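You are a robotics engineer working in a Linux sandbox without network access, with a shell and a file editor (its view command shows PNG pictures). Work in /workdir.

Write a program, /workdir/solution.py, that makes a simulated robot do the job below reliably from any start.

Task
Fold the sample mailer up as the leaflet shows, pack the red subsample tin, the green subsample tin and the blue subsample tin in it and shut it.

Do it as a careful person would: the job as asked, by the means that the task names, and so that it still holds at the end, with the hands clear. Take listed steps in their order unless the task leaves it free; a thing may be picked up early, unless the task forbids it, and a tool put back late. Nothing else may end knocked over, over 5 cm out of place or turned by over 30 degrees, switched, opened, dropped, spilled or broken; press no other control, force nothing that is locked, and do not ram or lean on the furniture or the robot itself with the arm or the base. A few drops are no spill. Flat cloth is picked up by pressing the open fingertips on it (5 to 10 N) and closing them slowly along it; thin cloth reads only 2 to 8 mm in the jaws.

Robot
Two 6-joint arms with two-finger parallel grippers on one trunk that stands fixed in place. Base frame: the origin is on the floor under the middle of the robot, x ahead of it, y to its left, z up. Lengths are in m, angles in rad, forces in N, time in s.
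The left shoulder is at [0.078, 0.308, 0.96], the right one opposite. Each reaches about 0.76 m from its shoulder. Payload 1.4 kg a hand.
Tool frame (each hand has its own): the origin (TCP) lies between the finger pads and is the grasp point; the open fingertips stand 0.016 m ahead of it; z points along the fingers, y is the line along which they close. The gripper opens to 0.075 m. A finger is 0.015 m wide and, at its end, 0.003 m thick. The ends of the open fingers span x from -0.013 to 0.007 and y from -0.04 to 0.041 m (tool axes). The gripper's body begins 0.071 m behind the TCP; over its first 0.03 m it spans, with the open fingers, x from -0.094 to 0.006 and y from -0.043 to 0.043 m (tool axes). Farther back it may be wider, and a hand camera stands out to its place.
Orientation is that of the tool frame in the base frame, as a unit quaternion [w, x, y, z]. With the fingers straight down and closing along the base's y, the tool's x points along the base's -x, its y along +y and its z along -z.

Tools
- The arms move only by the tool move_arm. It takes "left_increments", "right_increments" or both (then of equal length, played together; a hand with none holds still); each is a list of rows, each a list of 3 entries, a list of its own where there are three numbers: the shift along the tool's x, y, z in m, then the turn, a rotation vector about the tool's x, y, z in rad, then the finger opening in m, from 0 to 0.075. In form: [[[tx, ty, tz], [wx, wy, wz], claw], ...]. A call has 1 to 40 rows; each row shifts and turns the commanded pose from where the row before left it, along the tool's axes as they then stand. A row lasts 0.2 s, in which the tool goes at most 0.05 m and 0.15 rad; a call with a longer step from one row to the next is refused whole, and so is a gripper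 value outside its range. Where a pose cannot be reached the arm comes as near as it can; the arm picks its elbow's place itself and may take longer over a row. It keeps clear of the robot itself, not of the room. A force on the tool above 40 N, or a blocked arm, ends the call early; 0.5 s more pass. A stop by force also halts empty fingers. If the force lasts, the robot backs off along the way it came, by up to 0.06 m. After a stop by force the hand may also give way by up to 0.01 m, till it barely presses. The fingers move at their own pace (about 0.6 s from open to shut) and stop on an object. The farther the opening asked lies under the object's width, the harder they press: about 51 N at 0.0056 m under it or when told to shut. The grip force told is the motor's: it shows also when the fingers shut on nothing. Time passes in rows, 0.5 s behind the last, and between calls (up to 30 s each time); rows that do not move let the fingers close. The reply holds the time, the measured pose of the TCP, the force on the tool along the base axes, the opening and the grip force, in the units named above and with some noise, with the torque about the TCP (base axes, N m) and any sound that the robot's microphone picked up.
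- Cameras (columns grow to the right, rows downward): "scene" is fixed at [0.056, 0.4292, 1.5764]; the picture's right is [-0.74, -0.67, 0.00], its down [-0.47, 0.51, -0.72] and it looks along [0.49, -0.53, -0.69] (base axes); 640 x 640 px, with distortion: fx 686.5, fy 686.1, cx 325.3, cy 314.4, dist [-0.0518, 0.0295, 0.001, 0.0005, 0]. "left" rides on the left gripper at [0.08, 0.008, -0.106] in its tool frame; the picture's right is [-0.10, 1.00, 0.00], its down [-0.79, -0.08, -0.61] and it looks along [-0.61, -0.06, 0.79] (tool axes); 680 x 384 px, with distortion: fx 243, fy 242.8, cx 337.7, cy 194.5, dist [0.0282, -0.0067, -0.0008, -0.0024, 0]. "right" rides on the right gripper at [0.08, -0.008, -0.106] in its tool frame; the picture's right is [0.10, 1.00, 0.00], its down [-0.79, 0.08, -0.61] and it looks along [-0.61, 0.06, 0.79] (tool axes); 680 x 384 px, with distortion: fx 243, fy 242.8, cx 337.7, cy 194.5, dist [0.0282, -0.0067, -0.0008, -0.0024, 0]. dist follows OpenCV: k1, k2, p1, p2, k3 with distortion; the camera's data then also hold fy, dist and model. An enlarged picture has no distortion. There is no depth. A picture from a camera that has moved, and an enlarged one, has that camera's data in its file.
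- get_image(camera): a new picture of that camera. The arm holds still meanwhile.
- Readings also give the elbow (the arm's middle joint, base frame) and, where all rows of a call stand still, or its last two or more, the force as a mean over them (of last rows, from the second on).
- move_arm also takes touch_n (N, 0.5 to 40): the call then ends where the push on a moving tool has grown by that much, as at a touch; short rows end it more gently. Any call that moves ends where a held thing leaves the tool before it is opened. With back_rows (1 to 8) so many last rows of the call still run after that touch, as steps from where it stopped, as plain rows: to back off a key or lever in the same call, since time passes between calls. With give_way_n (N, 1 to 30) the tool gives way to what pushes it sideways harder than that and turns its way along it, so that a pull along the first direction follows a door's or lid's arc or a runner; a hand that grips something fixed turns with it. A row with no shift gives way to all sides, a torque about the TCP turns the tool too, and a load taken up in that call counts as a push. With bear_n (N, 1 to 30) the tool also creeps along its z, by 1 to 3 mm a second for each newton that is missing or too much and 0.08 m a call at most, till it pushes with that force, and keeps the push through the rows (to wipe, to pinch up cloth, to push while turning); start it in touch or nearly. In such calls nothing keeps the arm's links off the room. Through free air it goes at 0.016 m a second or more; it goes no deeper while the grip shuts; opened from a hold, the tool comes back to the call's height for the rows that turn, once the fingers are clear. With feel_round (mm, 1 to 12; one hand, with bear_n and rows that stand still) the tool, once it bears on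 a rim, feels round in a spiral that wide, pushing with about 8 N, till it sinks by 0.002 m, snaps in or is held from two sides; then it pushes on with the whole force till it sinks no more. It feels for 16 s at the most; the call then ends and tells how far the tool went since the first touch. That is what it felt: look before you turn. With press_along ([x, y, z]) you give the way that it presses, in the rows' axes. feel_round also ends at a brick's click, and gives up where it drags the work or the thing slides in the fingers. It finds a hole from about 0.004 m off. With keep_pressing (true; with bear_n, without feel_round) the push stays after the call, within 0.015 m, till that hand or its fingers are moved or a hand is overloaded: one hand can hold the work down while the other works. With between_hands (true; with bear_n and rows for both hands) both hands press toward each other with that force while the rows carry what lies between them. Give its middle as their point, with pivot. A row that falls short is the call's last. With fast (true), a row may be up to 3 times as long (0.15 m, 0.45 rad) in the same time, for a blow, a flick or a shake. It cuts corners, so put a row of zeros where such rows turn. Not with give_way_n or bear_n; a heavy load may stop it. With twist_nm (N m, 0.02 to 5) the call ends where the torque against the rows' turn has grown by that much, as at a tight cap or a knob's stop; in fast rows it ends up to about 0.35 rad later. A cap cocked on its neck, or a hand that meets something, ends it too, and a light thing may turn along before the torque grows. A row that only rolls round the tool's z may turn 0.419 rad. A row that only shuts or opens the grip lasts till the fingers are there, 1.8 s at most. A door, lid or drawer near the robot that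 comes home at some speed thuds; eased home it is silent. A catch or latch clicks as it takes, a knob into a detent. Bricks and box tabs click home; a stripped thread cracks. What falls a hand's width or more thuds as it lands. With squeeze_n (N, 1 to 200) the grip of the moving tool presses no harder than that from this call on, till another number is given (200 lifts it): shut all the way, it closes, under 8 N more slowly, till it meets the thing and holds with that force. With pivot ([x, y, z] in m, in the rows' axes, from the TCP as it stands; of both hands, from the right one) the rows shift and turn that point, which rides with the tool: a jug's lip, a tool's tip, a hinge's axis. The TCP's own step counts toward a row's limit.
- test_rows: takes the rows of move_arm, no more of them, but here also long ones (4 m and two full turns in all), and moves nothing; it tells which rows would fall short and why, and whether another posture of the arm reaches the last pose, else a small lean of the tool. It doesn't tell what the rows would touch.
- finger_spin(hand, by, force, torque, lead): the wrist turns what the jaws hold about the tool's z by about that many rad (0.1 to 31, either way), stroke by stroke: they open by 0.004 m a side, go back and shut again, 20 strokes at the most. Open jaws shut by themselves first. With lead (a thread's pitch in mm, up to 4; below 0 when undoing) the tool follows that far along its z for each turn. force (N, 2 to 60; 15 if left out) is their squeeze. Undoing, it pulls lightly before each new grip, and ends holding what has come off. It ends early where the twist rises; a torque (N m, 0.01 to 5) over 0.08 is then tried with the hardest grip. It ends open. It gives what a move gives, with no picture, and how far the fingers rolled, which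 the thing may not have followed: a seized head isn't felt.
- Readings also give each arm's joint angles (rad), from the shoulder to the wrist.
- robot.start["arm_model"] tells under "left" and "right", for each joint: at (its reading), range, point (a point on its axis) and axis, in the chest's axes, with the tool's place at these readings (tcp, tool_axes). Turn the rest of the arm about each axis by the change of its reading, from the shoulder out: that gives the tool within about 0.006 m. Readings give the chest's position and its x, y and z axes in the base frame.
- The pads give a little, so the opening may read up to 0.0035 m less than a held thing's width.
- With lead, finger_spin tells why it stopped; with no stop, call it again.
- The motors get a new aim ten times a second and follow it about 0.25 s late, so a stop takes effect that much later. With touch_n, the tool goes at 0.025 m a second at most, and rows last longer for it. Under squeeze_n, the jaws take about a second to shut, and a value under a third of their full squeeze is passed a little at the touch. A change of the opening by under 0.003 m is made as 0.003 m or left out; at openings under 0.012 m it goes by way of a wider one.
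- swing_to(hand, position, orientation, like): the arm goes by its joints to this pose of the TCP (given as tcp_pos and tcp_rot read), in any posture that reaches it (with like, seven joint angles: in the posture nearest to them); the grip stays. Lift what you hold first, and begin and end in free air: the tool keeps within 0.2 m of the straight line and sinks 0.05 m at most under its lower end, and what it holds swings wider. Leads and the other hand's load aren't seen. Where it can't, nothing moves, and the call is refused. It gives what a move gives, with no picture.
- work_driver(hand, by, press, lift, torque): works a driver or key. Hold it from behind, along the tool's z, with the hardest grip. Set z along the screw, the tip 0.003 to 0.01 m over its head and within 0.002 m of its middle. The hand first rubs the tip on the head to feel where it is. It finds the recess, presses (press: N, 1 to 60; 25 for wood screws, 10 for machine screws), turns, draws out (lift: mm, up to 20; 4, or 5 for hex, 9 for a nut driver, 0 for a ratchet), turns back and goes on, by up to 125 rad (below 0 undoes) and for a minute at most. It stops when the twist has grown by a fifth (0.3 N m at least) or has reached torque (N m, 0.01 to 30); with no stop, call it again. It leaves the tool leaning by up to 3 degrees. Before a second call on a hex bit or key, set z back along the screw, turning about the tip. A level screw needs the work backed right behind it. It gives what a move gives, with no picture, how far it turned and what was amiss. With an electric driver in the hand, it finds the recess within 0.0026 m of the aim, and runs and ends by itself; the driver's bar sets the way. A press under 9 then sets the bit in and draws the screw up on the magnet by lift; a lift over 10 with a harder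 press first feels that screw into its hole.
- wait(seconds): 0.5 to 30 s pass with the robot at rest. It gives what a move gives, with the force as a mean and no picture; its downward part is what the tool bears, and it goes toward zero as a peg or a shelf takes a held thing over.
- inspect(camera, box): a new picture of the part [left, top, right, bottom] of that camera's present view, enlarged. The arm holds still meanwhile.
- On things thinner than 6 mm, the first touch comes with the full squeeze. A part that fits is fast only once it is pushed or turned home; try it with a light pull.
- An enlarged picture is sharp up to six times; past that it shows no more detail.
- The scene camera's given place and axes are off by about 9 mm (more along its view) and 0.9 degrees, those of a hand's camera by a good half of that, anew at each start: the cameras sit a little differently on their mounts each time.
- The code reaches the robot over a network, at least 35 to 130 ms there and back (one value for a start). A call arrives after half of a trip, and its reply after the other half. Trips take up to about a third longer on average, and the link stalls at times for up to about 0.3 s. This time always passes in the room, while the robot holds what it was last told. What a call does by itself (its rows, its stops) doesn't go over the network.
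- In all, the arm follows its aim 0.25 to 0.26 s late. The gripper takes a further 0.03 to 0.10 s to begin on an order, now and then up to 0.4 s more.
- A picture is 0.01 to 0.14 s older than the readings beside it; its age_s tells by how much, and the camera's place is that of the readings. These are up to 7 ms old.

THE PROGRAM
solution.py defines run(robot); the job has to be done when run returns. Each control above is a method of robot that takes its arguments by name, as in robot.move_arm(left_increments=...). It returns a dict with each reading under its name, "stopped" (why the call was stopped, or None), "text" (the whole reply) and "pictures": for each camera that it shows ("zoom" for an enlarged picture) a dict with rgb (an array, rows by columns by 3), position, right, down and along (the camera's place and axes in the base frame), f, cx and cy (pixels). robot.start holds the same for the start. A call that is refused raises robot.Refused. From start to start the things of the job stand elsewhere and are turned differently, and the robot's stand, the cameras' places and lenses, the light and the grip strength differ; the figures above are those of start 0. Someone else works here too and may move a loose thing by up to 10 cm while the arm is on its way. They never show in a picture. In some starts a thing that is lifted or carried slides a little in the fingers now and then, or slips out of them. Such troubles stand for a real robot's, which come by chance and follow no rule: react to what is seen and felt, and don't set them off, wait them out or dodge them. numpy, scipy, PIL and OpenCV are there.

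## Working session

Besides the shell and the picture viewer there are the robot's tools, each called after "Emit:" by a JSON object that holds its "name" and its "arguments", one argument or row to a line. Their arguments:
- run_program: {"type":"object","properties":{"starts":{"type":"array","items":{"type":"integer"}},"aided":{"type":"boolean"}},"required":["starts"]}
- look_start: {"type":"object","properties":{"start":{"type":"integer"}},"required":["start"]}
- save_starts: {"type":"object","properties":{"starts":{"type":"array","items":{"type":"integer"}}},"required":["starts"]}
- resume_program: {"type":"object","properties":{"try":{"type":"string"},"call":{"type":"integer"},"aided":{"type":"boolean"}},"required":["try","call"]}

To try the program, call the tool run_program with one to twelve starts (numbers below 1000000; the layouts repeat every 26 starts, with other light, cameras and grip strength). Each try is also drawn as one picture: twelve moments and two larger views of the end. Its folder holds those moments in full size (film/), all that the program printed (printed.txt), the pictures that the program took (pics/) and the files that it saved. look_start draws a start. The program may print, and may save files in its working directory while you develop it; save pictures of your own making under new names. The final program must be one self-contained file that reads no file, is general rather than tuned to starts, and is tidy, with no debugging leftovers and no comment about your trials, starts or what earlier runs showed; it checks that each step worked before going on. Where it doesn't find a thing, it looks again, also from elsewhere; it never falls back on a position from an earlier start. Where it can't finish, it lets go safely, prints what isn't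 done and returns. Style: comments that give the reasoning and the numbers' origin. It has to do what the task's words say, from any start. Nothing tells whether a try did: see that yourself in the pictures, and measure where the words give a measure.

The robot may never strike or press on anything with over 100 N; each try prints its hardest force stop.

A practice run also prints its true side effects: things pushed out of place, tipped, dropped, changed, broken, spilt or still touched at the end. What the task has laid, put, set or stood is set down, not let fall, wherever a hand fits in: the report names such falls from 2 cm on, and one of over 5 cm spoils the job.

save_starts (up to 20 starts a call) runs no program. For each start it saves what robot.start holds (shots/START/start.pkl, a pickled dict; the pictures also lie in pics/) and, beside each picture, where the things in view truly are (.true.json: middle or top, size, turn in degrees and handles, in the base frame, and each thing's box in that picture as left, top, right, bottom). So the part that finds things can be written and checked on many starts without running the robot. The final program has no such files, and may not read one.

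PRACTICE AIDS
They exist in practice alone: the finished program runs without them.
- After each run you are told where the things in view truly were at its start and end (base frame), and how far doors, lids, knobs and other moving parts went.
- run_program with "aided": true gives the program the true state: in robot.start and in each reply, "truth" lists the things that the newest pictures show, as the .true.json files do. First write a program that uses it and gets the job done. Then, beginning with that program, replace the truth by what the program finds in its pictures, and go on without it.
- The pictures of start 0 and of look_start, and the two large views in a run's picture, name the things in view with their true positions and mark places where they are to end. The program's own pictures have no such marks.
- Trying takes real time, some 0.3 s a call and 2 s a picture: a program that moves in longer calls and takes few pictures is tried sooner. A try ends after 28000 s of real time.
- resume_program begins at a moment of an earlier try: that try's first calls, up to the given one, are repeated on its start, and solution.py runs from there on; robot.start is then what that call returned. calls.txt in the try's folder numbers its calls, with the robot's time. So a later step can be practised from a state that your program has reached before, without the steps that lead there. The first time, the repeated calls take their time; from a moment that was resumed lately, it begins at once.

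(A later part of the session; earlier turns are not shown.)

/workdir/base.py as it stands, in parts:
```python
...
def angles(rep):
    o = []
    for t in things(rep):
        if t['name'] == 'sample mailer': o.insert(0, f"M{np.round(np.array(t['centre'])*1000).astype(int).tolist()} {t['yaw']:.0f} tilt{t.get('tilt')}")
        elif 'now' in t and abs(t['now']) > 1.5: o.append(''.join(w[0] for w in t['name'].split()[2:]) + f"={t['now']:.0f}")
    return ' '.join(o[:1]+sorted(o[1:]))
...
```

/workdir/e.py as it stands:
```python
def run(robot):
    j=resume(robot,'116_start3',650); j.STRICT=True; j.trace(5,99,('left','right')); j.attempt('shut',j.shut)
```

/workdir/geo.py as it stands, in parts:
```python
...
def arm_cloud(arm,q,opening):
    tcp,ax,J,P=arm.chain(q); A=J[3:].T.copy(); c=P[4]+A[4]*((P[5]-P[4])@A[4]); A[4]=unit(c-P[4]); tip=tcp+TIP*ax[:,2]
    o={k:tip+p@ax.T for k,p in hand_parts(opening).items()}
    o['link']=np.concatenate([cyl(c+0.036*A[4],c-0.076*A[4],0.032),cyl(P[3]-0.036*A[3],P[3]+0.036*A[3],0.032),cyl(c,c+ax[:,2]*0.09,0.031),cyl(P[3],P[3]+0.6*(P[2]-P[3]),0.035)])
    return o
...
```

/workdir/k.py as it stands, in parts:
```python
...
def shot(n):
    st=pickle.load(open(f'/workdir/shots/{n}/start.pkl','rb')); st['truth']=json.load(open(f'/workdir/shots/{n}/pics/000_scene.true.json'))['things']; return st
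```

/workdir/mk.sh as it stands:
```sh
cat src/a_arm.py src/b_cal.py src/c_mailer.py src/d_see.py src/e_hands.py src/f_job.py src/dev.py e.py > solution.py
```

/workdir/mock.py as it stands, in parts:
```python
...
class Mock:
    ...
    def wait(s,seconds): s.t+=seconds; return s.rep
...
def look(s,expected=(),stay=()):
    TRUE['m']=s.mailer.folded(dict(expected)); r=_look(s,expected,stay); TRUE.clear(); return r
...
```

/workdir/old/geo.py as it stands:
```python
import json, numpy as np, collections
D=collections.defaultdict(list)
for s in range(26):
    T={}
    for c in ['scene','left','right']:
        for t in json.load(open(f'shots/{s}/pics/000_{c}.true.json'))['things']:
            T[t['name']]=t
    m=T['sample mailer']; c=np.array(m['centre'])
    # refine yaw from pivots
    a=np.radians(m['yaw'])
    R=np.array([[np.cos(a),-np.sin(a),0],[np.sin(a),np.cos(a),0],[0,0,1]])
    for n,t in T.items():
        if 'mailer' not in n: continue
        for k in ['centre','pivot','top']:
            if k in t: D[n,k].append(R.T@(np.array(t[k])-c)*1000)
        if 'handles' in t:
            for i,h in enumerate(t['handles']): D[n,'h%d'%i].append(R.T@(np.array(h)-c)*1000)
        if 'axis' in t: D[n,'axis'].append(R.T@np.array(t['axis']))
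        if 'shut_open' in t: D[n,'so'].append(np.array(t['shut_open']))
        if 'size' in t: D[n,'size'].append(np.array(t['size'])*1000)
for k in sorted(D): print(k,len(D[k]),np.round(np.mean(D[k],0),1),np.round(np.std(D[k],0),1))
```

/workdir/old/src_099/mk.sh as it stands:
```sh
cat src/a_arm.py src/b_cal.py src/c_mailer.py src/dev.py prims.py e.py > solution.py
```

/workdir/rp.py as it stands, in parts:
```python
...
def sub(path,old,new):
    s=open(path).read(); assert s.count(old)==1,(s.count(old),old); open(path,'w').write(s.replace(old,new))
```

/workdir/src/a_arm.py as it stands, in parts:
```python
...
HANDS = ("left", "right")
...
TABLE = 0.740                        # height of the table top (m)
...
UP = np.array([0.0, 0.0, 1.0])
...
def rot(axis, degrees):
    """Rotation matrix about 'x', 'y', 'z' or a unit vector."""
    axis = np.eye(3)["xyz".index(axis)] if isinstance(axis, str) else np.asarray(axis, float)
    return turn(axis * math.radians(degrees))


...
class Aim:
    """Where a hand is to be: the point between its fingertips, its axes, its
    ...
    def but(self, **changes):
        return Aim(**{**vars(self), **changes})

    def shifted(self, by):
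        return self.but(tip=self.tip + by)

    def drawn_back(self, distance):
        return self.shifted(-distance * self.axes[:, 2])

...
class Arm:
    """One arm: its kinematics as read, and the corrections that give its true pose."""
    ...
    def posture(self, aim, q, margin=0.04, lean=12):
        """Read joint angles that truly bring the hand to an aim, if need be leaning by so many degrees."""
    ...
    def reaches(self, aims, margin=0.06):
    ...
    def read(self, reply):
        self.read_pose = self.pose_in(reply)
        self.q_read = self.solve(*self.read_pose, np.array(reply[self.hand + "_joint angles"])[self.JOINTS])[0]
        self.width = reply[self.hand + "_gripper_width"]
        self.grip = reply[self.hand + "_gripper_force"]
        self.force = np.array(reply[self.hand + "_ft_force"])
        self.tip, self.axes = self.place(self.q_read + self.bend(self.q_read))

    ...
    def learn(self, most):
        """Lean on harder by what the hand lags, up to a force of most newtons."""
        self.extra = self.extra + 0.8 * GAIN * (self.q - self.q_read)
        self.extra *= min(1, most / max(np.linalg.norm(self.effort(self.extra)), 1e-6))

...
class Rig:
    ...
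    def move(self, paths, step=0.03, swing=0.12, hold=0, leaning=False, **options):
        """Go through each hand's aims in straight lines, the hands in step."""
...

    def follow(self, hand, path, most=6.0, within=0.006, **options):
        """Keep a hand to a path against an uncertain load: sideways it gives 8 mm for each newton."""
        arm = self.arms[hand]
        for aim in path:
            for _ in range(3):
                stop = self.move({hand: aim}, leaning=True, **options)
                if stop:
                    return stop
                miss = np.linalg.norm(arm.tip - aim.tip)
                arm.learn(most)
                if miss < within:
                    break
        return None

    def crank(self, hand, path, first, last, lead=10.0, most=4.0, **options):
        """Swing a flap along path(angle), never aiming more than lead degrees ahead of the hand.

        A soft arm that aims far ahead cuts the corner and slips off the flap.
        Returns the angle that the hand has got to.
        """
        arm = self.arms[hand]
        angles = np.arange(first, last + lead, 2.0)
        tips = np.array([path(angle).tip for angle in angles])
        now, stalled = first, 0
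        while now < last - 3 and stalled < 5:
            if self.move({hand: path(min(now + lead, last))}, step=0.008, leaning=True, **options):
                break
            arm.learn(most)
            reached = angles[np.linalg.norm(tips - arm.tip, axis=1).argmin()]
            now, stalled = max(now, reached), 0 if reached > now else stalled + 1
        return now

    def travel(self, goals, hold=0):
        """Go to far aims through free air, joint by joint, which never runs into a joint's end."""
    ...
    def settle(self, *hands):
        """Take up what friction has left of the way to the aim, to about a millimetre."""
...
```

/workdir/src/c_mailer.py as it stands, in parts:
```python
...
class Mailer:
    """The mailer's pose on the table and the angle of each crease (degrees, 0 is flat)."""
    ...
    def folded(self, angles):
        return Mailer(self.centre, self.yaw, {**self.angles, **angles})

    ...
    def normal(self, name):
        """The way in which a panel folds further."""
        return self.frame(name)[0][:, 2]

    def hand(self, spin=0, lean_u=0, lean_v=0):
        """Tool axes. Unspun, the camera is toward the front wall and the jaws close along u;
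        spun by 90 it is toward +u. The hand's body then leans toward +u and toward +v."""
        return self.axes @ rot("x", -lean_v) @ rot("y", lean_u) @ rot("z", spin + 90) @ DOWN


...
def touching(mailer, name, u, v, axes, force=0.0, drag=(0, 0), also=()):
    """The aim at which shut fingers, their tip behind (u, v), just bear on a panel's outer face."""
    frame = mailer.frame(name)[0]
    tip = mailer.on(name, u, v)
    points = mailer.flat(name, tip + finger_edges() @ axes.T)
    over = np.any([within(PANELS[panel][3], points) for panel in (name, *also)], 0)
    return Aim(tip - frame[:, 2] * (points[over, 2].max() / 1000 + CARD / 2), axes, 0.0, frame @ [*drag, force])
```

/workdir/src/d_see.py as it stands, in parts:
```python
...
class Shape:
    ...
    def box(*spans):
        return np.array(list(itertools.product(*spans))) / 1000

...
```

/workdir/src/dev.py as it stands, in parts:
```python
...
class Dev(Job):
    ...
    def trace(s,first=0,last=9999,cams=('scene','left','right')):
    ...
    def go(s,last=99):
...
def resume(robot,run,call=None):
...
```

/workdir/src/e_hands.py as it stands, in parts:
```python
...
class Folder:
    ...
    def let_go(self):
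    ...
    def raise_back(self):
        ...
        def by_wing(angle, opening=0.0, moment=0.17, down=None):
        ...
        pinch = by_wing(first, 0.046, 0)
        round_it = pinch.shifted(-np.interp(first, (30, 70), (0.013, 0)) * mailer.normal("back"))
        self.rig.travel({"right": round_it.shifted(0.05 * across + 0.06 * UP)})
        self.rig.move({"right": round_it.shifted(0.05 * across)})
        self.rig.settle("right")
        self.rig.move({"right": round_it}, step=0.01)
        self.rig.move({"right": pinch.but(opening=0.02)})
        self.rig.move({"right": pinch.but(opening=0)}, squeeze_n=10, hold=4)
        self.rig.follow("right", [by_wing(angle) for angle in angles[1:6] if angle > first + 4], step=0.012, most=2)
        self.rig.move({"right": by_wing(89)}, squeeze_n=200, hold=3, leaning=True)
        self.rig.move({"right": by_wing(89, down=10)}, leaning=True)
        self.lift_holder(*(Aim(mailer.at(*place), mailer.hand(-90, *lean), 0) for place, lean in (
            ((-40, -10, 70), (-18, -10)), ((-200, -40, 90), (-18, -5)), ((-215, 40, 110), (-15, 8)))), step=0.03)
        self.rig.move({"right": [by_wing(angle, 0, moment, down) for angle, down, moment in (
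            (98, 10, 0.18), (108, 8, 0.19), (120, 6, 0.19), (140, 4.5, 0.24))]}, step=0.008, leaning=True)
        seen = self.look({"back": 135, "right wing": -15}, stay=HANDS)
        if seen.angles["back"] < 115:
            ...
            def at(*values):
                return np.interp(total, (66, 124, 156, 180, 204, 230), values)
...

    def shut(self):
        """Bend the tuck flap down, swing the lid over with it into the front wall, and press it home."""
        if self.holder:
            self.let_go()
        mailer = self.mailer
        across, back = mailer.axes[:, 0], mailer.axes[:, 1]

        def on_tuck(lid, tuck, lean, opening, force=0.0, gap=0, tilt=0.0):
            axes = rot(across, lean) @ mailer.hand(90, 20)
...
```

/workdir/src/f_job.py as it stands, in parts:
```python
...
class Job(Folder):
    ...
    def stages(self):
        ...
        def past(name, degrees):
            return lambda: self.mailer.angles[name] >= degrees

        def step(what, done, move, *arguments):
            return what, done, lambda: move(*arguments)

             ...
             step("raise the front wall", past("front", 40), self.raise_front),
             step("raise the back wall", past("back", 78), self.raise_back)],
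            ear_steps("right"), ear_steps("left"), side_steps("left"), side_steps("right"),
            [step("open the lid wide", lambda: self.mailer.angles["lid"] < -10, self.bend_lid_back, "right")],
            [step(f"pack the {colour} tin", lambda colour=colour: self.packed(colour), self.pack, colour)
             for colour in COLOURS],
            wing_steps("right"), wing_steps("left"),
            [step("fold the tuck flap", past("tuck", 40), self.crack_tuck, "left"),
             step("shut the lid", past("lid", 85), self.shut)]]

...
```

View /workdir/v/m.png

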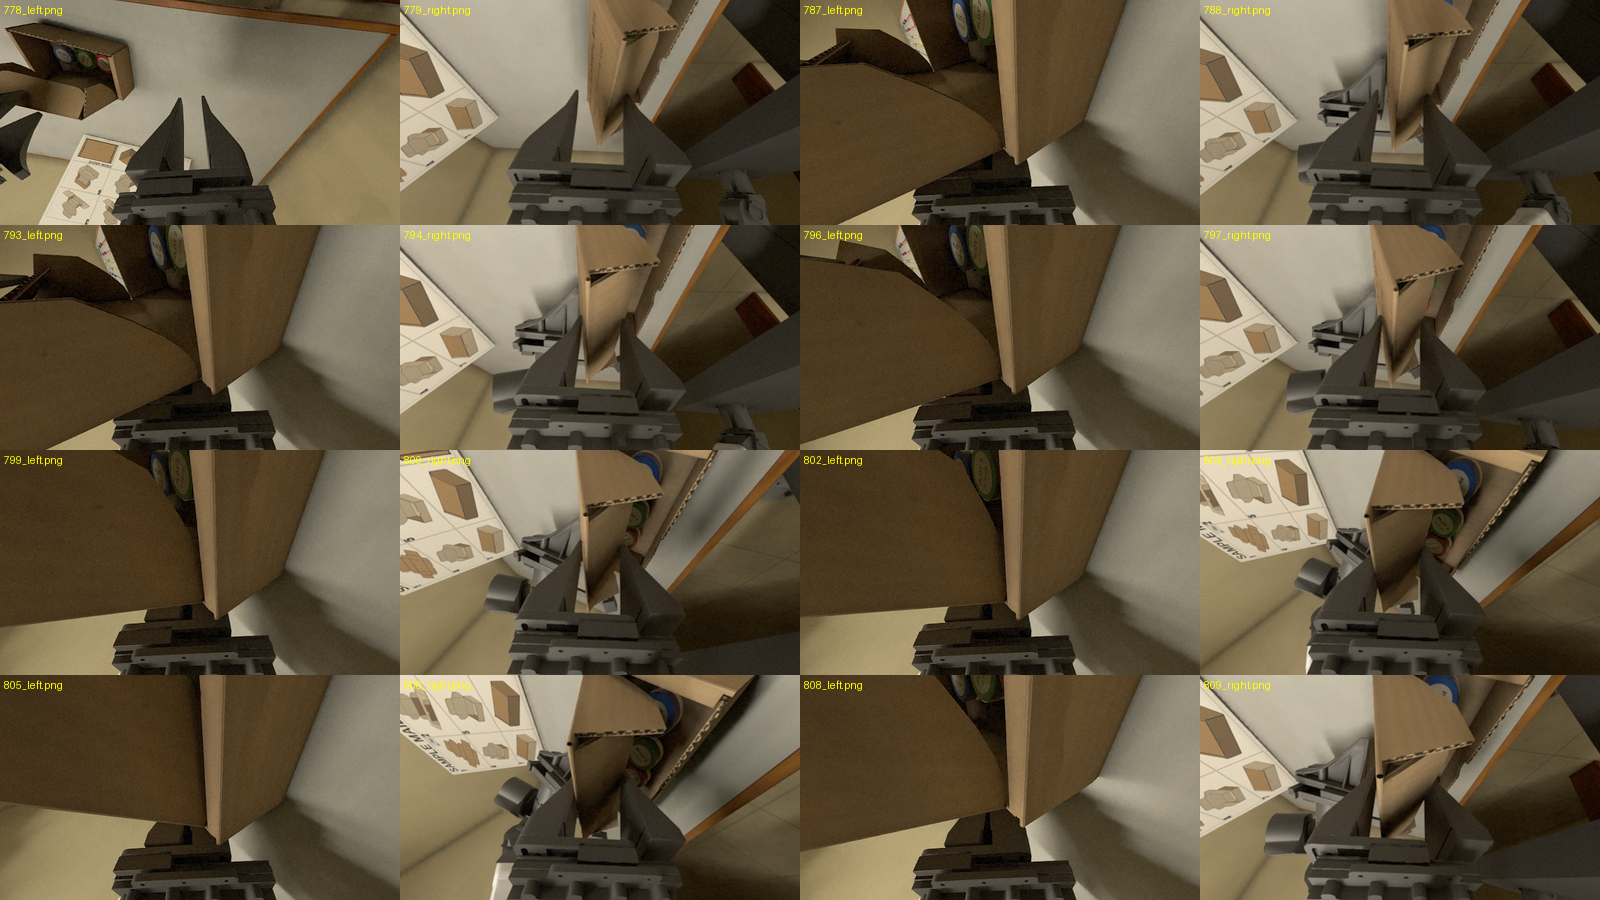

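```bash
cd /workdir; grep -l "later" runs/*/log.txt runs/*/printed.txt 2>/dev/null | tr '\n' ' '; for f in $(grep -l "later" runs/*/log.txt | tail -2); do echo; echo == $f; tail -22 $f | cut -c1-170; done
```

```text
runs/089_start15/log.txt runs/090_start15/log.txt runs/091_start15/log.txt runs/092_start15/log.txt runs/095_start15/log.txt runs/098_start15/log.txt runs/099_start15/log.txt 
== runs/098_start15/log.txt
KEY 1.70 times; it has an f, cx and cy of its own 
closed | r e[-2 -50 -33] w27.6 g4 F[-2 3 4] P[0.0 -0.0 -3.0] | l=48 tf=112 M[440, -45, 741] -97
KEY 1.70 times; it has an f, cx and cy of its own 
20 | r e[-2 -34 -24] w27.6 g4 F[-2 3 4] P[0.0 -0.0 -2.0] | l=48 tf=112 M[440, -45, 741] -97
KEY 1.70 times; it has an f, cx and cy of its own 
34 | r e[-2 -19 -11] w27.6 g4 F[-2 3 4] P[0.0 0.0 -2.0] | l=48 tf=112 M[440, -45, 741] -97
KEY 1.70 times; it has an f, cx and cy of its own 
50 | r e[-2 -5 6] w27.6 g4 F[-2 3 4] P[-0.0 0.0 -2.0] | l=48 tf=112 M[440, -45, 741] -97
STOPPED stopped in row 4 (right hand): the held thing left the tool; the comma
62 | r e[0 0 0] w24.2 g1 F[-1 1 0] P[-0.0 0.0 -2.0] | l=70 tf=84 M[450, -47, 742] -96
69 | r e[1 -9 -8] w27.4 g1 F[-0 0 3] P[0.0 0.0 -2.0] | l=79 tf=76 M[452, -47, 741] -96
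SAVE u 574
up | r e[-4 10 3] w48.4 g0 F[2 -5 1] P[0.0 0.0 -2.0] | l=74 tf=66 M[456, -47, 741] -98
down | r e[-3 7 7] w48.4 g0 F[-0 -1 16] P[0.0 -0.0 -8.0] | l=86 tf=47 M[455, -47, 741] -98
free | r e[1 2 3] w48.4 g0 F[-0 -1 -2] P[0.0 0.0 0.0] | l=53 tf=53 M[454, -47, 741] -99
later | r e[1 2 3] w48.4 g0 F[-0 -1 -2] P[0.0 0.0 0.0] | l=53 tf=53 M[454, -47, 741] -99
SAVE v 583

== runs/099_start15/log.txt
fence | l e[2 1 -2] w0.0 g32 F[1 12 -4] P[-0.0 -0.8 0.0] | r e[-2 -6 4] w46.1 g1 F[2 -6 6] P[-1.1 2.3 -3.5] | l=9 tf=116 M[438, -45, 741] -97
SAVE t2 568
20 | l e[1 -1 -2] w0.0 g31 F[1 5 -3] P[0.0 -0.8 0.0] | r e[2 -5 -3] w40.6 g0 F[-3 5 5] P[-0.0 1.2 -4.0] | l=17 tf=116 M[438, -45, 741] -96
34 | l e[2 -0 -2] w0.0 g31 F[2 12 -3] P[0.0 -1.0 -0.0] | r e[2 2 6] w38.5 g5 F[-3 5 5] P[0.0 1.9 -3.7] | l=25 tf=116 M[438, -45, 741] -96
50 | l e[2 -0 -2] w0.0 g31 F[1 7 -3] P[0.0 -1.6 0.0] | r e[3 0 6] w38.5 g5 F[-2 2 6] P[0.0 2.7 -3.2] | l=40 tf=116 M[438, -45, 741] -96
62 | l e[1 -0 -2] w0.0 g31 F[2 7 -3] P[0.0 -2.0 0.0] | r e[3 -1 6] w38.5 g5 F[-2 -1 5] P[0.0 3.2 -2.7] | l=53 tf=116 M[438, -45, 741] -96
69 | l e[1 -0 -2] w0.0 g31 F[-0 8 -4] P[-0.0 -2.0 0.0] | r e[3 -3 -1] w38.2 g4 F[0 -4 6] P[0.0 3.4 -2.4] | l=66 tf=116 M[438, -45, 741] -96
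SAVE u 583
up | l e[-3 2 -1] w0.0 g31 F[-0 -7 2] P[0.0 0.0 0.0] | r e[-1 13 5] w48.1 g1 F[3 -4 3] P[-0.0 0.0 -2.0] | l=65 tf=105 M[439, -45, 741] -96
SAVE w 588
down | l e[-2 -3 -0] w75.0 g0 F[-1 5 -1] P[0.0 0.0 0.0] | r e[-1 10 1] w48.0 g0 F[1 1 12] P[-0.0 0.0 -8.0] | l=91 tf=88 M[438, -45, 741] -96
free | l e[-2 -4 -0] w75.0 g0 F[-1 4 -2] P[0.0 0.0 0.0] | r e[3 2 0] w48.0 g0 F[0 -0 -2] P[0.0 0.0 0.0] | l=92 tf=88 M[438, -45, 741] -96
later | l e[-2 -4 -0] w75.0 g0 F[-1 4 -2] P[0.0 0.0 0.0] | r e[3 2 0] w48.0 g0 F[0 -0 -2] P[0.0 0.0 0.0] | l=92 tf=88 M[438, -45, 741] -96
SAVE v 598
```

```bash
cd /workdir; cat k.py geo.py mock.py rp.py | cut -c1-220
```

```text
import pickle,json,os,numpy as np
exec(''.join(open(f'/workdir/src/{n}.py').read() for n in ('a_arm','b_cal','c_mailer','d_see','e_hands','f_job','dev'))); exec(open('/workdir/geo.py').read())
def shot(n):
    st=pickle.load(open(f'/workdir/shots/{n}/start.pkl','rb')); st['truth']=json.load(open(f'/workdir/shots/{n}/pics/000_scene.true.json'))['things']; return st
# hand / link point clouds for offline clearance checks
_HC={}
def hand_parts(opening):
    k=round(opening*500)
    if k not in _HC:
        w=k; P={}
        def box(x0,x1,y0,y1,b0,b1,d=7):
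            g=np.array(np.meshgrid(*[np.linspace(a,b,max(2,int(abs(b-a)/d)+1)) for a,b in ((x0,x1),(y0,y1),(b0,b1))])).reshape(3,-1).T
            return g[np.isin(g[:,0],(x0,x1))|np.isin(g[:,1],(y0,y1))|np.isin(g[:,2],(b0,b1))]
        def fin(bs): return np.unique(np.concatenate([box(np.interp(b,(0,40,60),(-6,-40,-94)),6,s*w,s*(w+np.interp(b,(0,20,40,55),(2.5,7,12.5,22))),b,b,6) for b in bs for s in (1,-1)]),axis=0)
        P['tip']=fin(range(0,28,4)); P['fing']=fin(range(30,56,5))
        P['body']=np.r_[box(-94,6,-43,43,60,100,10),box(-94,6,-w-27,w+27,55,70,10)]
        P['cam']=np.r_[box(-10,80,-12,12,132,140,12),box(72,104,-20,20,118,150,10)]
        _HC[k]={n:p*[1,1,-1]/1000 for n,p in P.items()}
    return _HC[k]
def cyl(a,b,r,n=12):
    d=unit(b-a); e=unit(np.cross(d,[0.3,0.5,0.8])); f=np.cross(d,e); t=np.linspace(0,6.283,n,endpoint=False)
    ring=r*(np.outer(np.cos(t),e)+np.outer(np.sin(t),f))
    return np.concatenate([a+k*(b-a)+ring for k in np.linspace(0,1,2+int(np.linalg.norm(b-a)/0.018))])
def arm_cloud(arm,q,opening):
    tcp,ax,J,P=arm.chain(q); A=J[3:].T.copy(); c=P[4]+A[4]*((P[5]-P[4])@A[4]); A[4]=unit(c-P[4]); tip=tcp+TIP*ax[:,2]
    o={k:tip+p@ax.T for k,p in hand_parts(opening).items()}
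    o['link']=np.concatenate([cyl(c+0.036*A[4],c-0.076*A[4],0.032),cyl(P[3]-0.036*A[3],P[3]+0.036*A[3],0.032),cyl(c,c+ax[:,2]*0.09,0.031),cyl(P[3],P[3]+0.6*(P[2]-P[3]),0.035)])
    return o
_OUT={n:(np.array(PANELS[n][3],float),unit(np.roll(np.array(PANELS[n][3],float),-1,0)-np.array(PANELS[n][3],float))) for n in PANELS}
def pdist(m,name,p):
    f=m.flat(name,p); cs,al=_OUT[name]; keep=abs(f[:,2])<25
    if not keep.any(): return 25
    f=f[keep]; off=f[:,None,:2]-cs
    d=np.maximum(0,-(al[:,0]*off[...,1]-al[:,1]*off[...,0]).min(1)); return np.hypot(d,np.maximum(0,abs(f[:,2])-1.4)).min()
"""python3 mock.py starts [opts]: v verbose, c clearances, f full calibration aims, x=..,y=..,w=.. home"""
import sys,pickle,json,os,copy,traceback
src=open('solution.py').read(); geo=open('geo.py').read(); os.makedirs('/tmp/mock',exist_ok=True); os.chdir('/tmp/mock'); G={}; exec(compile(src,'solution.py','exec'),G); exec(geo,G)
import numpy as np
from scipy.spatial.transform import Rotation as Rot
from scipy.spatial import cKDTree
opt=dict((a.split('=')+[1])[:2] for a in sys.argv[2:])
G['log']=lambda *a:None
class Mock:
    class Refused(Exception): pass
    def __init__(s,n):
        s.start=pickle.load(open(f'/workdir/shots/{n}/start.pkl','rb')); s.verbose='v' in opt; s.full='f' in opt
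        s.start['truth']=json.load(open(f'/workdir/shots/{n}/pics/000_scene.true.json'))['things']; s.start['pictures']['zoom']=s.start['pictures']['left']
        s.K={h:G['Arm'](s.start,h) for h in ('left','right')}; s.q={h:s.K[h].zero.copy() for h in s.K}; s.qc=copy.deepcopy(s.q)
        s.cmd={h:(np.array(s.start[h+'_tcp_pos']),s.K[h].read_pose[1]) for h in s.K}; s.rep=dict(s.start); s.n=0; s.t=0; s.rows=0
    def move_arm(s,**kw):
        s.n+=1; s.rep=dict(s.rep); name=[f.name for f in traceback.extract_stack()]
        for h in s.K:
            rows=kw.get(h+'_increments')
            if not rows: continue
            p,R=s.cmd[h]
            for t,w,g in rows:
                assert np.linalg.norm(t)<=0.05 and np.linalg.norm(w)<=0.15
                p=p+R@t; R=R@Rot.from_rotvec(w).as_matrix()
            s.q[h]=job.arms[h].q.copy()
            s.cmd[h]=(p,R); a,A=s.K[h].chain(s.q[h])[:2]
            s.rep[h+'_tcp_pos']=a.tolist(); s.rep[h+'_tcp_rot']=Rot.from_matrix(A).as_quat()[[3,0,1,2]].tolist(); s.rep[h+'_gripper_width']=0.041 if 'pick_tin' in name and g==0 else g
            s.rep[h+'_joint angles']=np.insert(s.q[h],2,0).tolist(); n=len(rows)
        s.rep['heard']='click' if 'latch' in name else None
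        s.t+=n*0.2+0.6; s.rep['time']=s.t; s.rows+=n
        return s.rep
    def wait(s,seconds): s.t+=seconds; return s.rep
    def inspect(s,camera,box): return dict(pictures={'zoom':s.start['pictures'][camera]},truth=s.start['truth'])
    def get_image(s,camera): return dict(pictures={camera:s.start['pictures'][camera]},truth=s.start['truth'])
found={}; LOW=[]; last={}
def note(key,val,txt):
    if key not in found or val<found[key][0]: found[key]=(val,txt)
_cf=G['Arm'].command_for; _fold=G['Mailer'].folded; _init=G['Aim'].__init__
def command_for(arm,aim):
    r=_cf(arm,aim); st=[f.name for f in traceback.extract_stack()]; fn=[n for n in st[st.index('attempt')+2:] if n not in('move','_logged','command_for','<lambda>','<dictcomp>')] if 'attempt' in st else ['?']
    where=st[st.index('attempt')+2][:10]+'>'+'/'.join(fn[-2:])+':'+arm.hand[0]
    if arm.leant>1: note((where,'lean'),-arm.leant,f'{arm.leant:.0f}')
    if 'c' in opt and job.mailer is not None:
        C=G['arm_cloud'](arm,arm.q+arm.bend(arm.q),aim.opening); al=np.concatenate(list(C.values())); last[arm.hand]=al[::2]
        if al[:,1].max()>0.42: note((where,'ymax'),-al[:,1].max(),f'{al[:,1].max():.3f}')
        sh=np.linalg.norm(np.maximum(0,np.c_[al[:,0]-0.165,al[:,2]-0.855,0.78-al[:,2]]),axis=1).min()*1000
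        if sh<20: note((where,'shelf'),sh,f'{sh:.0f}')
        if job.stage>=2 and job.stage!=9: LOW.append(job.home.flat('base',al[al[:,2]<0.74+0.026]))
        if len(last)==2:
            d=cKDTree(last['left']).query(last['right'],distance_upper_bound=0.04)[0].min()*1000
            if d<30: note((where,'LR'),d,f'{d:.0f}')
        if 'pack' in st and 'travel' not in fn:
            for n in G['PANELS']:
                d=G['pdist'](job.mailer,n,al)
                if d<10 and n!='base': note((where,n),d,f'{d:.0f}')
        if 'travel' in fn:
            m=TRUE.get('m') or job.mailer
            for n in G['PANELS']:
                d=G['pdist'](m,n,al)
                if d<10: note((where,n),d,f'{d:.0f}')
            z=(al[:,2].min()-0.74)*1000
            if z<26: note((where,'table'),z,f'{z:.0f}')
    return r
G['Arm'].command_for=command_for; TRUE={}
_look=G['Folder'].look
def look(s,expected=(),stay=()):
    TRUE['m']=s.mailer.folded(dict(expected)); r=_look(s,expected,stay); TRUE.clear(); return r
G['Folder'].look=look
_survey=G['Job'].survey
def survey(s):
    _survey(s); h=s.home
    s.home=G['Mailer']([float(opt.get('x',h.centre[0])),float(opt.get('y',h.centre[1])),0.74],float(opt.get('w',h.yaw)))
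    if 'x' in opt or 'y' in opt or 'w' in opt: s.flat_home=s.home
G['Job'].survey=survey
for n in (range(26) if sys.argv[1]=='all' else sys.argv[1].split(',')):
    m=Mock(int(n)); job=G['begin'](m); found.clear()
    try: job.go(int(opt.get('last',99))); print(n,'ok calls',job.robot.n,'time',round(m.t),'rows',m.rows,'pics',job.robot.pics)
    except G['Trouble'] as e: print(n,job.what,':',e,[f.name for f in traceback.extract_tb(e.__traceback__)][5:])
    by={}
    for (w,k),(v,t) in found.items(): by.setdefault(w,[]).append(f'{k} {t}')
    for w,l in by.items(): print('   ',w,', '.join(l))
if LOW: pickle.dump(np.concatenate(LOW),open('/tmp/low.pkl','wb'))
import re
def rep(path,name,new):
    s=open(path).read(); a=s.index('def '+name+'('); m=re.search(r'\n(?=\S)',s[a:]); b=a+m.end() if m else len(s)
    open(path,'w').write(s[:a]+new.strip('\n')+'\n'+s[b:])
def sub(path,old,new):
    s=open(path).read(); assert s.count(old)==1,(s.count(old),old); open(path,'w').write(s.replace(old,new))
```

```bash
cd /workdir; cat > t_u.py <<'E'
exec(open('k.py').read())
from scipy.spatial import cKDTree
st=shot(3); R=Arm(st,'right'); L=Arm(st,'left')
for x,yaw in ((0.41,-96),(0.43,-96),(0.45,-92)):
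    m=Mailer([x,-0.03,TABLE],yaw,{'front':90,'back':90,**{f'{h} {k}':v for h in HANDS for k,v in dict(outer=90,top=84,inner=95,wing=95).items()},**{f'{h} {w} ear':90 for h in HANDS for w in('front','back')}})
    for lid,tuck,r in ((43,55,42),(50,114,35),(70,114,35)):
        b=m.folded({'lid':lid,'tuck':tuck}); out=[]
        for spin,lu in ((90,20),(90,35),(60,20),(120,20)):
            best=None
            for lv in range(-10,-75,-5):
                a=touching(b,'tuck',10,209.2+r,m.hand(spin,lu,lv))
                if not R.reaches([a],0.08): break
                q=R.posture(a,R.q); al=np.concatenate(list(arm_cloud(R,q,0).values()))
                sh=np.linalg.norm(np.maximum(0,np.c_[al[:,0]-0.165,al[:,2]-0.855,0.78-al[:,2]]),axis=1).min()*1000
                if sh<20: break
                best=(lv,round(sh))
            out.append((spin,lu,best))
        print(x,lid,tuck,out)
E
python3 t_u.py
```

```text
0.41 43 55 [(90, 20, (-70, 38)), (90, 35, (-70, 37)), (60, 20, (-70, 44)), (120, 20, (-65, 31))]
0.41 50 114 [(90, 20, (-65, 22)), (90, 35, (-65, 21)), (60, 20, (-70, 28)), (120, 20, (-55, 31))]
0.41 70 114 [(90, 20, (-55, 23)), (90, 35, (-55, 21)), (60, 20, (-60, 29)), (120, 20, (-45, 31))]
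0.43 43 55 [(90, 20, (-70, 42)), (90, 35, (-70, 43)), (60, 20, (-70, 64)), (120, 20, (-70, 20))]
0.43 50 114 [(90, 20, (-65, 33)), (90, 35, (-70, 20)), (60, 20, (-70, 39)), (120, 20, (-60, 27))]
0.43 70 114 [(90, 20, (-60, 23)), (90, 35, (-60, 24)), (60, 20, (-65, 29)), (120, 20, (-50, 30))]
0.45 43 55 [(90, 20, (-70, 51)), (90, 35, (-70, 53)), (60, 20, (-70, 75)), (120, 20, (-70, 31))]
0.45 50 114 [(90, 20, (-70, 37)), (90, 35, (-70, 27)), (60, 20, (-70, 54)), (120, 20, (-65, 32))]
0.45 70 114 [(90, 20, (-65, 26)), (90, 35, (-60, 33)), (60, 20, (-70, 25)), (120, 20, (-60, 26))]
```

```bash
cd /workdir; cp -r src old/src_117; cat > t_ed.py <<'E'
from rp import sub
s=open('src/e_hands.py').read(); a=s.index('    def shut(self):')
s=s[:a]+'''    def crease_lid(self):
        """Swing the lid nearly shut with a fingertip on the tuck flap; it comes to rest at 43 degrees."""
        if self.holder:
            self.let_go()
        mailer = self.mailer
        first, tuck = mailer.angles["lid"], mailer.angles["tuck"]

        def push(lid, effort=1, gap=0.0):
            # This close to its crease, the flap bends by only 12 degrees.
            bent = mailer.folded({"lid": lid, "tuck": tuck + effort * np.interp(lid - first, (0, 60), (0, 12))})
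            axes = mailer.hand(90, 20, np.interp(lid, (0, 80), (-5, -30)))
            force = effort * np.interp(lid - first, (0, 30, 80), (0.2, 1.2, 1.9))
            return touching(bent, "tuck", 10, 228, axes, force, (0, force * np.interp(lid, (0, 80), (-0.3, 0.4)))
                            ).shifted(-gap * bent.normal("tuck"))

        near = push(first, 0, 0.01)
        self.rig.travel({"right": near.shifted(0.04 * UP + 0.13 * mailer.axes[:, 0])})
        self.rig.move({"right": [near.shifted(0.035 * UP), near]})
        self.rig.settle("right")
        self.rig.crank("right", push, first, 80, lead=12, most=1.5)
        self.robot.wait(seconds=6)
        self.rig.move({"right": [push(65, 0.5), push(50, 0), push(36, 0), push(36, 0).shifted(0.03 * UP)]}, step=0.012)
        self.look({"lid": 43, "tuck": tuck})

    def tuck_in(self):
        """Push the tuck flap toward the lid's hinge till its edge is behind the front wall, then down into the box."""
        mailer = self.mailer
        back, rest, first = mailer.axes[:, 1], mailer.angles["lid"], mailer.angles["tuck"]

        def fence(u, gap, force=0.0, z=42):
            # The light box would slide away, so the left fingers lie along its back, high enough that it cannot tip.
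            axes = rot(UP, np.interp(u, (60, 120), (0, 15))) @ mailer.hand(0, -58)
            return Aim(mailer.at(-u, 58.9 + gap, z), axes, 0, -force * back)

        def push(lid, tuck, reach, force, drag, gap=0.0):
            bent = mailer.folded({"lid": lid, "tuck": tuck})
            axes = mailer.hand(90, 20, np.interp(tuck, (55, 100), (-35, -48)))
            aim = touching(bent, "tuck", 4, 209.2 + reach, axes, force, (0, drag)).shifted(-gap * bent.normal("tuck"))
            return {"right": aim, "left": fence(10, 0, max(0.6, aim.push @ back - 0.5))}

        way_in = [fence(150, 12, z=75), fence(110, 12, z=55), fence(60, 8, z=45), fence(10, 7)]
        near = push(rest, first, 42, 0, 0, 0.008)["right"]
        self.rig.travel({"left": way_in[0], "right": near.drawn_back(0.03).shifted(0.02 * UP)})
        self.rig.move({"left": way_in[1:], "right": near})
        self.rig.settle(*HANDS)
        self.rig.move({"left": [fence(10, 0), fence(10, 0, 0.6)]}, step=0.003)
        # Rows: lid, flap, the fingertip's distance from the crease, its push on the flap and its drag along it.
        bend = [(rest + 5, 66, 41, 1.0, -0.5), (rest + 8, 78, 39, 1.8, -0.7), (rest + 9, 90, 37, 2.5, -0.6),
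                (rest + 8, 102, 35, 3.0, -0.3), (rest + 7, 114, 35, 3.4, 0.3)]
        self.rig.follow([push(*row) for row in bend if row[1] > first + 5], most=2, within=0.003, step=0.005)
        self.rig.follow([push(lid, 114, 35, 3.3, 0.3 + 0.032 * (lid - rest)) for lid in (58, 64, 70) if lid > rest + 9],
                        most=2, within=0.003, step=0.005)
        eased = push(70, 100, 30, 0, 0, 0.004)["right"]
        self.rig.move({"right": [eased, eased.drawn_back(0.03)], "left": [fence(10, 0), fence(10, 7)]}, step=0.005)
        self.rig.move({"left": way_in[-2::-1]})
        self.look({"lid": 68, "tuck": 104})

    def press_lid(self):
        """Press the lid home and hold it there, so that its crease springs back less."""
        mailer = self.mailer

        def press(lid, force=0.0, gap=0.0):
            bent = mailer.folded({"lid": lid})
            return touching(bent, "lid", 4, 189, mailer.hand(90, 20, -10)).but(push=-force * UP).shifted(gap * UP)

        first = mailer.angles["lid"]
        self.rig.travel({"right": press(first, gap=0.05)})
        self.rig.move({"right": press(first, gap=0.006)})
        self.rig.settle("right")
        self.rig.move({"right": [press(first, 1), press(max(first, 80), 3), press(90, 5), press(92, 8)]}, step=0.005)
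        self.robot.wait(seconds=12)
        self.rig.move({"right": [press(90), press(90, gap=0.01), press(90, gap=0.06)]}, step=0.01)
        self.look({"lid": 90, "tuck": 90})
'''
open('src/e_hands.py','w').write(s)
sub('src/e_hands.py','self.rig.follow("right", [by_wing(angle) for angle in angles[1:6] if angle > first + 4], step=0.012, most=2)','self.rig.follow([{"right": by_wing(angle)} for angle in angles[1:6] if angle > first + 4], most=2, step=0.012)')
s=open('src/a_arm.py').read(); a=s.index('    def follow('); b=s.index('    def crank(')
s=s[:a]+'''    def follow(self, path, most, within=0.006, **options):
        """Keep the hands to a path against an uncertain load: sideways they give 8 mm for each newton."""
        for aims in path:
            arms = [self.arms[hand] for hand in aims]
            for _ in range(3):
                if self.move(aims, leaning=True, **options):
                    return
                for arm in arms:
                    arm.learn(most)
                if all(np.linalg.norm(arm.tip - arm.aim.tip) < within for arm in arms):
                    break

'''+s[b:]
open('src/a_arm.py','w').write(s)
sub('src/f_job.py','''             step("shut the lid", past("lid", 85), self.shut)]]''','''             step("crease the lid", past("lid", 33), self.crease_lid),
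             step("put the tuck flap inside the front wall", past("tuck", 80), self.tuck_in),
             step("press the lid shut", past("lid", 87), self.press_lid)]]''')
E
python3 t_ed.py; grep -n "follow(" src/*.py; echo 'def run(robot): begin(robot).go()' > e.py; sh mk.sh; python3 mock.py 3,17 c 2>&1 | grep -E "ok|:.*\[|crease_lid|tuck_in|press_lid|Error|line"
```

```text
src/a_arm.py:329:    def follow(self, path, most, within=0.006, **options):
src/e_hands.py:338:        self.rig.follow([{"right": by_wing(angle)} for angle in angles[1:6] if angle > first + 4], most=2, step=0.012)
src/e_hands.py:647:        self.rig.follow([push(*row) for row in bend if row[1] > first + 5], most=2, within=0.003, step=0.005)
src/e_hands.py:648:        self.rig.follow([push(lid, 114, 35, 3.3, 0.3 + 0.032 * (lid - rest)) for lid in (58, 64, 70) if lid > rest + 9],
3 ok calls 407 time 915 rows 2952 pics 98
    tuck_in>stand_back/travel:r lid 0, tuck 0, front 9, right wing 0
17 crease the lid : the right hand cannot reach [ 0.527 -0.095  0.955] ['crease_lid', '_logged', 'move', 'command_for', 'command_for', 'posture']
```

```bash
cd /workdir; cat > t_ed.py <<'E'
from rp import sub
f='src/e_hands.py'
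sub(f,'axes = mailer.hand(90, 20, np.interp(lid, (0, 80), (-5, -30)))','axes = mailer.hand(15, 15, -22)')
sub(f,'''        self.rig.move({"left": way_in[-2::-1]})
        self.look({"lid": 68''','''        self.rig.move({"left": way_in[-2::-1], "right": eased.drawn_back(0.05).shifted(0.07 * UP)})
        self.look({"lid": 68''')
E
python3 t_ed.py; sh mk.sh; python3 mock.py 3,17,4 c 2>&1 | grep -E "ok|:.*\[|crease_lid|tuck_in|press_lid|Error|line"
```

```text
3 ok calls 407 time 910 rows 2930 pics 98
17 ok calls 430 time 956 rows 3089 pics 98
4 ok calls 425 time 937 rows 3010 pics 98
```

```bash
cd /workdir; cat > e.py <<'E'
def run(robot):
    j=resume(robot,'116_start3',650); j.STRICT=True; j.trace(4,99,('scene','right'))
    j.go()
E
sh mk.sh
```

```text
(no output)
```

Emit:
{"name": "resume_program", "arguments": {
  "try": "116_start3",
  "call": 650,
  "aided": true
}}

```text
start 3: the program ran to its end; ended at 1492 s after 347 calls; force stops 0; side effects: none; picture: runs/118_start3/film.png
truly, at the start (base frame, m): sample mailer middle [0.466, -0.072, 0.741], turned -98.0 degrees; subsample tin middle [0.501, 0.233, 0.749], turned 121.0 degrees; sample mailer inside top [0.47, -0.072, 0.743], turned -98.0 degrees; subsample tin middle [0.524, 0.308, 0.749], turned -115.0 degrees; subsample tin middle [0.641, -0.327, 0.749], turned -10.0 degrees; sample mailer left front ear middle [0.403, 0.051, 0.741], turned to -0.0 degrees (shut 90.0, open 0.0); sample mailer left inner wall middle [0.492, 0.113, 0.741], turned to -0.0 degrees (shut 90.0, open 0.0); sample mailer left wall top middle [0.487, 0.082, 0.741], turned to -0.0 degrees (shut 90.0, open 0.0); sample mailer left outer wall middle [0.483, 0.05, 0.741], turned to -0.0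 degrees (shut 90.0, open 0.0); sample mailer front wall middle [0.387, -0.061, 0.741], turned to 0.0 degrees (shut 90.0, open 0.0); sample mailer left back ear middle [0.56, 0.029, 0.741], turned to 0.0 degrees (shut 90.0, open 0.0); sample mailer right inner wall middle [0.441, -0.256, 0.741], turned to -0.0 degrees (shut 90.0, open 0.0); sample mailer right front ear middle [0.373, -0.172, 0.741], turned to -0.0 degrees (shut 90.0, open 0.0); sample mailer right wall top middle [0.445, -0.225, 0.741], turned to -0.0 degrees (shut 90.0, open 0.0); sample mailer back wall middle [0.546, -0.082, 0.741], turned to -0.0 degrees (shut 90.0, open 0.0); sample mailer right outer wall middle [0.45, -0.193, 0.741], turned to -0.0 degrees (shut 90.0, open 0.0)
truly, at the end (base frame, m): sample mailer middle [0.418, -0.062, 0.741], turned -52.0 degrees; subsample tin middle [0.386, -0.024, 0.752], turned 79.0 degrees; sample mailer inside top [0.421, -0.06, 0.743], turned -52.0 degrees; subsample tin middle [0.411, -0.061, 0.752], turned -171.0 degrees; subsample tin middle [0.441, -0.1, 0.752], turned 115.0 degrees; sample mailer tuck flap middle [0.388, -0.085, 0.869], turned to 63.9 degrees (shut 90.0, open 0.0); sample mailer right lid wing middle [0.469, -0.123, 0.824], turned to 96.6 degrees (shut 90.0, open 0.0); sample mailer right front ear middle [0.451, -0.151, 0.769], turned to 89.4 degrees (shut 90.0, open 0.0); sample mailer right wall top middle [0.473, -0.133, 0.8], turned to 83.0 degrees (shut 90.0, open 0.0); sample mailer right outer wall middle [0.475, -0.136, 0.771], turned to 89.6 degrees (shut 90.0, open 0.0); sample mailer front wall middle [0.377, -0.094, 0.77], turned to 90.5 degrees (shut 90.0, open 0.0); sample mailer right inner wall middle [0.471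, -0.13, 0.772], turned to 96.2 degrees (shut 90.0, open 0.0); sample mailer left lid wing middle [0.37, 0.003, 0.824], turned to 94.4 degrees (shut 90.0, open 0.0); sample mailer left wall top middle [0.362, 0.009, 0.8], turned to 84.6 degrees (shut 90.0, open 0.0); sample mailer lid middle [0.433, -0.05, 0.838], turned to 40.4 degrees (shut 90.0, open 0.0); sample mailer left outer wall middle [0.36, 0.012, 0.771], turned to 89.5 degrees (shut 90.0, open 0.0)
truly, parts that move: sample mailer left front ear turns from 90 (shut) to 0 (open) degrees: -0 at the start, -0 to 89.5 on the way, 89.4 at the end; sample mailer left inner wall turns from 90 (shut) to 0 (open) degrees: -0 at the start, -0 to 94.6 on the way, 94.6 at the end; sample mailer left wall top turns from 90 (shut) to 0 (open) degrees: -0 at the start, -0 to 84.7 on the way, 84.6 at the end; sample mailer left outer wall turns from 90 (shut) to 0 (open) degrees: -0 at the start, -0 to 89.5 on the way, 89.5 at the end; sample mailer front wall turns from 90 (shut) to 0 (open) degrees: 0 at the start, 0 to 91.3 on the way, 90.5 at the end; sample mailer left back ear turns from 90 (shut) to 0 (open) degrees: 0 at the start, 0 to 89.4 on the way, 89.4 at the end; sample mailer right inner wall turns from 90 (shut) to 0 (open) degrees: -0 at the start, -0 to 96.3 on the way, 96.2 at the end; sample mailer right front ear turns from 90 (shut) to 0 (open) degrees: -0 at the start, -0 to 89.5 on the way, 89.4 at the end
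```

```bash
cd /workdir; cat runs/118_start3/log.txt | tr '\n' '~' | sed 's/~#/ #/g' | tr '~' '\n' | cut -c1-2500
```

```text
650 crease the lid #4 Ltrave r[ 1 0 -4] M3,5,0 lwt=85 liw=95 lbe=89
   658 M8,-3,-0     #5 Ltrave r[-1 4 -3] M1,0,0 rfe=89 lfe=89 #6 Lcreas r[-2 1 1] M1,0,0  #7 Lcrank r[ 0 5 -1] M1,0,0 l=-2 fw=90 #8 Lcrank r[1 5 0] M1,0,0 l=8 #9 Lcrank r[ 1 4 -1] M1,0,0 l=20 #10 Lcrank r[0 5 1] M1,0,0 tf=53 l=30 #11 Lcrank r[1 4 1] M1,0,0 tf=55 l=40 #12 Lcrank r[1 3 1] M1,0,0 l=51 #13 Lcrank r[ 1 1 -4] M1,0,0 l=65 #14 Lcrank r[ 1 2 -3] M1,0,0 l=79 #15 Lcrank r[ 1 2 -3] M1,0,0 l=84 #16 Lcreas r[-1 2 -1] M1,1,0 tf=51 l=51 #17 Ltrave r[ 0 -3 -4] M1,1,0 
   704 M8,-2,-0 l=51 tf=52  ag0.75 WIDE
704 put the tuck flap inside the front wall #18 Ltrave l[-4 -1 -3] r[-1 2 -3] M0,0,1  #19 Ltuck_ l[-3 -2 -6] r[ 2 1 -8] M2,-2,-0  #20 Ltuck_ l[-2 -4 -5] M2,-3,-0  #21 Lfollo r[ 2 -2 -5] l[-2 -4 -4] M2,-3,-0 tf=64 l=60 #22 Lfollo r[ 2 -2 -5] l[-2 -4 -5] M2,-3,1  #23 Lfollo r[ 2 -1 -4] l[-2 -4 -5] M2,-3,1  #24 Lfollo r[ 2 -2 -6] l[-2 -4 -5] M2,-3,1 tf=74 l=64 #25 Lfollo r[ 2 -2 -6] l[-2 -4 -4] M2,-3,1  #26 Lfollo r[ 2 -2 -6] l[-2 -3 -5] M2,-3,1  #27 Lfollo r[ 3 -3 -6] l[-2 -3 -5] M2,-3,1 tf=85 #28 Lfollo r[ 3 -3 -5] l[-2 -3 -4] M2,-3,1  #29 Lfollo r[ 3 -3 -5] l[-2 -3 -5] M2,-3,1  #30 Lfollo r[ 0 -3 -4] l[-3 -3 -5] M4,-1,6 tf=91 l=69 #31 Lfollo r[ 1 -2 -4] l[-3 -3 -5] M4,-0,6  #32 Lfollo r[ 2 -2 -4] l[-3 -2 -4] M4,-0,6  #33 Lfollo r[-2 -3 -2] l[-4 1 -4] M6,4,10  #34 Lfollo r[-2 -3 -2] l[-4 1 -4] M6,5,10  #35 Lfollo r[-2 -3 -3] l[-4 2 -4] M7,6,10  #36 Lfollo r[ 6 -4 -9] l[-4 2 -4] M7,6,10 tf=92 #37 Lfollo r[ 5 -4 -8] l[-4 2 -4] M7,6,10  #38 Lfollo r[ 6 -4 -8] l[-4 2 -4] M7,6,10  #39 Lfollo r[ 7 -3 -7] l[-7 2 -4] M3,9,13  #40 Lfollo r[ 5 -2 -6] l[-8 2 -4] M3,9,13  #41 Lfollo r[ 5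 -2 -5] l[-8 3 -4] M3,10,13  #42 Ltuck_ r[ 1 0 -4] l[-6 -3 -6] M3,8,14 tf=55 l=51 #43 Ltuck_ l[-3 -5 -5] r[0 1 3] M3,8,14  #44 Ltrave l[-3 -4 0] r[-1 0 -3] M3,8,14 
   791 M11,5,14 bw=92 l=50 tf=59  ag0.77 WIDE
791 put the tuck flap inside the front wall #45 Ltrave l[-5 -4 -4] r[ 2 2 -3] M1,0,-0  #46 Ltuck_ l[-5 -1 -4] r[ 3 -1 -9] M-0,2,-1  #47 Ltuck_ l[-4 -2 -4] M-1,-1,0  #48 Lfollo r[ 3 -1 -6] l[-4 -2 -4] M-1,-2,1 tf=66 l=59 #49 Lfollo r[ 3 -1 -6] l[-4 -2 -5] M-1,-2,1  #50 Lfollo r[ 3 -1 -6] l[-4 -2 -5] M-1,-2,1  #51 Lfollo r[ 3 -3 -7] l[-4 -2 -5] M-1,-2,1 tf=76 l=62 #52 Lfollo r[ 3 -1 -6] l[-4 -2 -4] M-1,-2,1  #53 Lfollo r[ 4 -1 -6] l[-4 -2 -5] M-1,-2,1  #54 Lfollo r[ 4 -3 -8] l[-4 -2 -4] M-1,-2,1 tf=88 #55 Lfollo r[ 4 -1 -7] l[-4 -2 -4] M-1,-2,1  #56 Lfollo r[ 4 0 -6] l[-4 -2 -4] M-1,-2,1  #57 Lfollo r[ 4 -1 -6] l[-4 -2 -4] M0,-1,6 tf=92 l=69 #58 Lfollo r[ 5 -1 -6] l[-4 -2 -4] M0,-1,6  #59 Lfollo r[ 5 -1 -6] l[-4 -2 -4] M0,-1,6  #60 Lfollo r[ 5 -1 -5] l[-6 2 -3] M2,6,12  #61 Lfollo r[ 5 -1 -5] l[-6 2 -3] M2,6,13  #62 Lfollo r[ 4 -1 -5] l[-6 2 -3] M2,6,13  #63 Lfollo r[ 9 -3 -9] l[-7 2 -3] M2,6,13  #64 Lfollo r[ 9 -3 -8] l[-7 2 -3] M2,6,13  #65 Lfollo r[ 9 -3 -9] l[-7 2 -3] M2,6,13  #66 Lfollo r[ 9 -5 -10] l[-6 1 -3] M1,7,14  #67 Lfollo r[ 8 -3 -8] l[-7 2 -3] M2,8,14  #68 Lfollo r[ 8 -3 -8] l[-7 2 -3] M2,8,14  #69 Ltuck_ r[ 3 1 -5] l[-8 -1 -6] M2,8,14 tf=55 l=51 #70 Ltuck_ l[-4 -3 -3] r[0 1 0] M2,8,14  #71 Ltrave l[-4 -4 1] r[ 0 1 -4] M2,8,14 
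   876 M10,13,28 l=50 tf=56  ag0.74 
876 put the tuck flap inside the front wall #72 Ltrave l[-6 -3 -2] r[ 0 1 -3] M1,-0,0  #73 Ltuck_ l[-6 -1 -4] r[ 3 -1 -10] M1,2,0 l=48 #74 Ltuck_ l[-6 0 -3] M0,0,1 tf=54 l=46 #75 Lfollo r[ 2 2 -5] l[-5 -1 -3] M1,-1,1  #76 Lfollo r[ 2 4 -3] l[-5 -1 -3] M1,-1,1  #77 Lfollo r[ 2 4 -3] l[-5 -2 -3] M1,-1,1  #78 Lfollo r[3 6 1] l[-4 -5 -2] M1,-5,1  #79 Lfollo r[3 6 1] l[-4 -5 -2] M1,-5,1  #80 Lfollo r[3 7 1] l[-4 -5 -2] M1,-5,1  #81 Lfollo r[3 7 2] l[-4 -7 -1] M2,-7,1 l=42 #82 Lfollo r[3 8 3] l[-4 -8 -1] M2,-7,1  #83 Lfollo r[3 8 3] l[-5 -8 -1] M1,-8,2  #84 Lfollo r[3 7 3] l[-5 -9 -2] M2,-8,2 l=39 #85 Lfollo r[4 9 5] l[ -5 -11 -3] M2,-9,3  #86 Lfollo r[ 5 10 5] l[ -6 -10 -3] M2,-9,3  #87 Lfollo r[ 2 12 8] l[ -5 -12 -2] M3,-12,4 l=34 #88 Lfollo r[ 1 11 7] l[ -5 -12 -2] M3,-12,4  #89 Lfollo r[ 1 11 7] l[ -5 -12 -2] M3,-12,4  #90 Lfollo r[2 9 5] l[ -5 -13 -2] M2,-13,4 l=38 #91 Lfollo r[2 9 5] l[ -5 -14 -2] M2,-13,4  #92 Lfollo r[ 2 10 5] l[ -5 -14 -2] M2,-13,4  #93 Lfollo r[ 2 10 7] l[ -6 -14 -2] M2,-13,4 l=40 #94 Lfollo r[ 2 11 8] l[ -7 -14 -4] M3,-14,4  #95 Lfollo r[ 2 11 8] l[ -7 -15 -4] M3,-14,4  #96 Ltuck_ r[ 2 0 -4] l[-6 -2 -5] M3,-14,4  #97 Ltuck_ l[-6 -3 -2] r[2 2 1] M3,-14,4 tf=50 #98 Ltrave l[-4 -1 2] r[ 0 0 -4] M3,-14,4 
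   961 M19,2,32 l=40 tf=52  ag0.75 
961 put the tuck flap inside the front wall #99 Ltrave l[-7 -2 -2] r[ 1 3 -3] M1,-0,0 
   997 M33,2,44 l=39 tf=67  ag0.75 
GIVEN UP cannot put the tuck flap inside the front wall
calls 997 pics 208 time 1491 real 351
```

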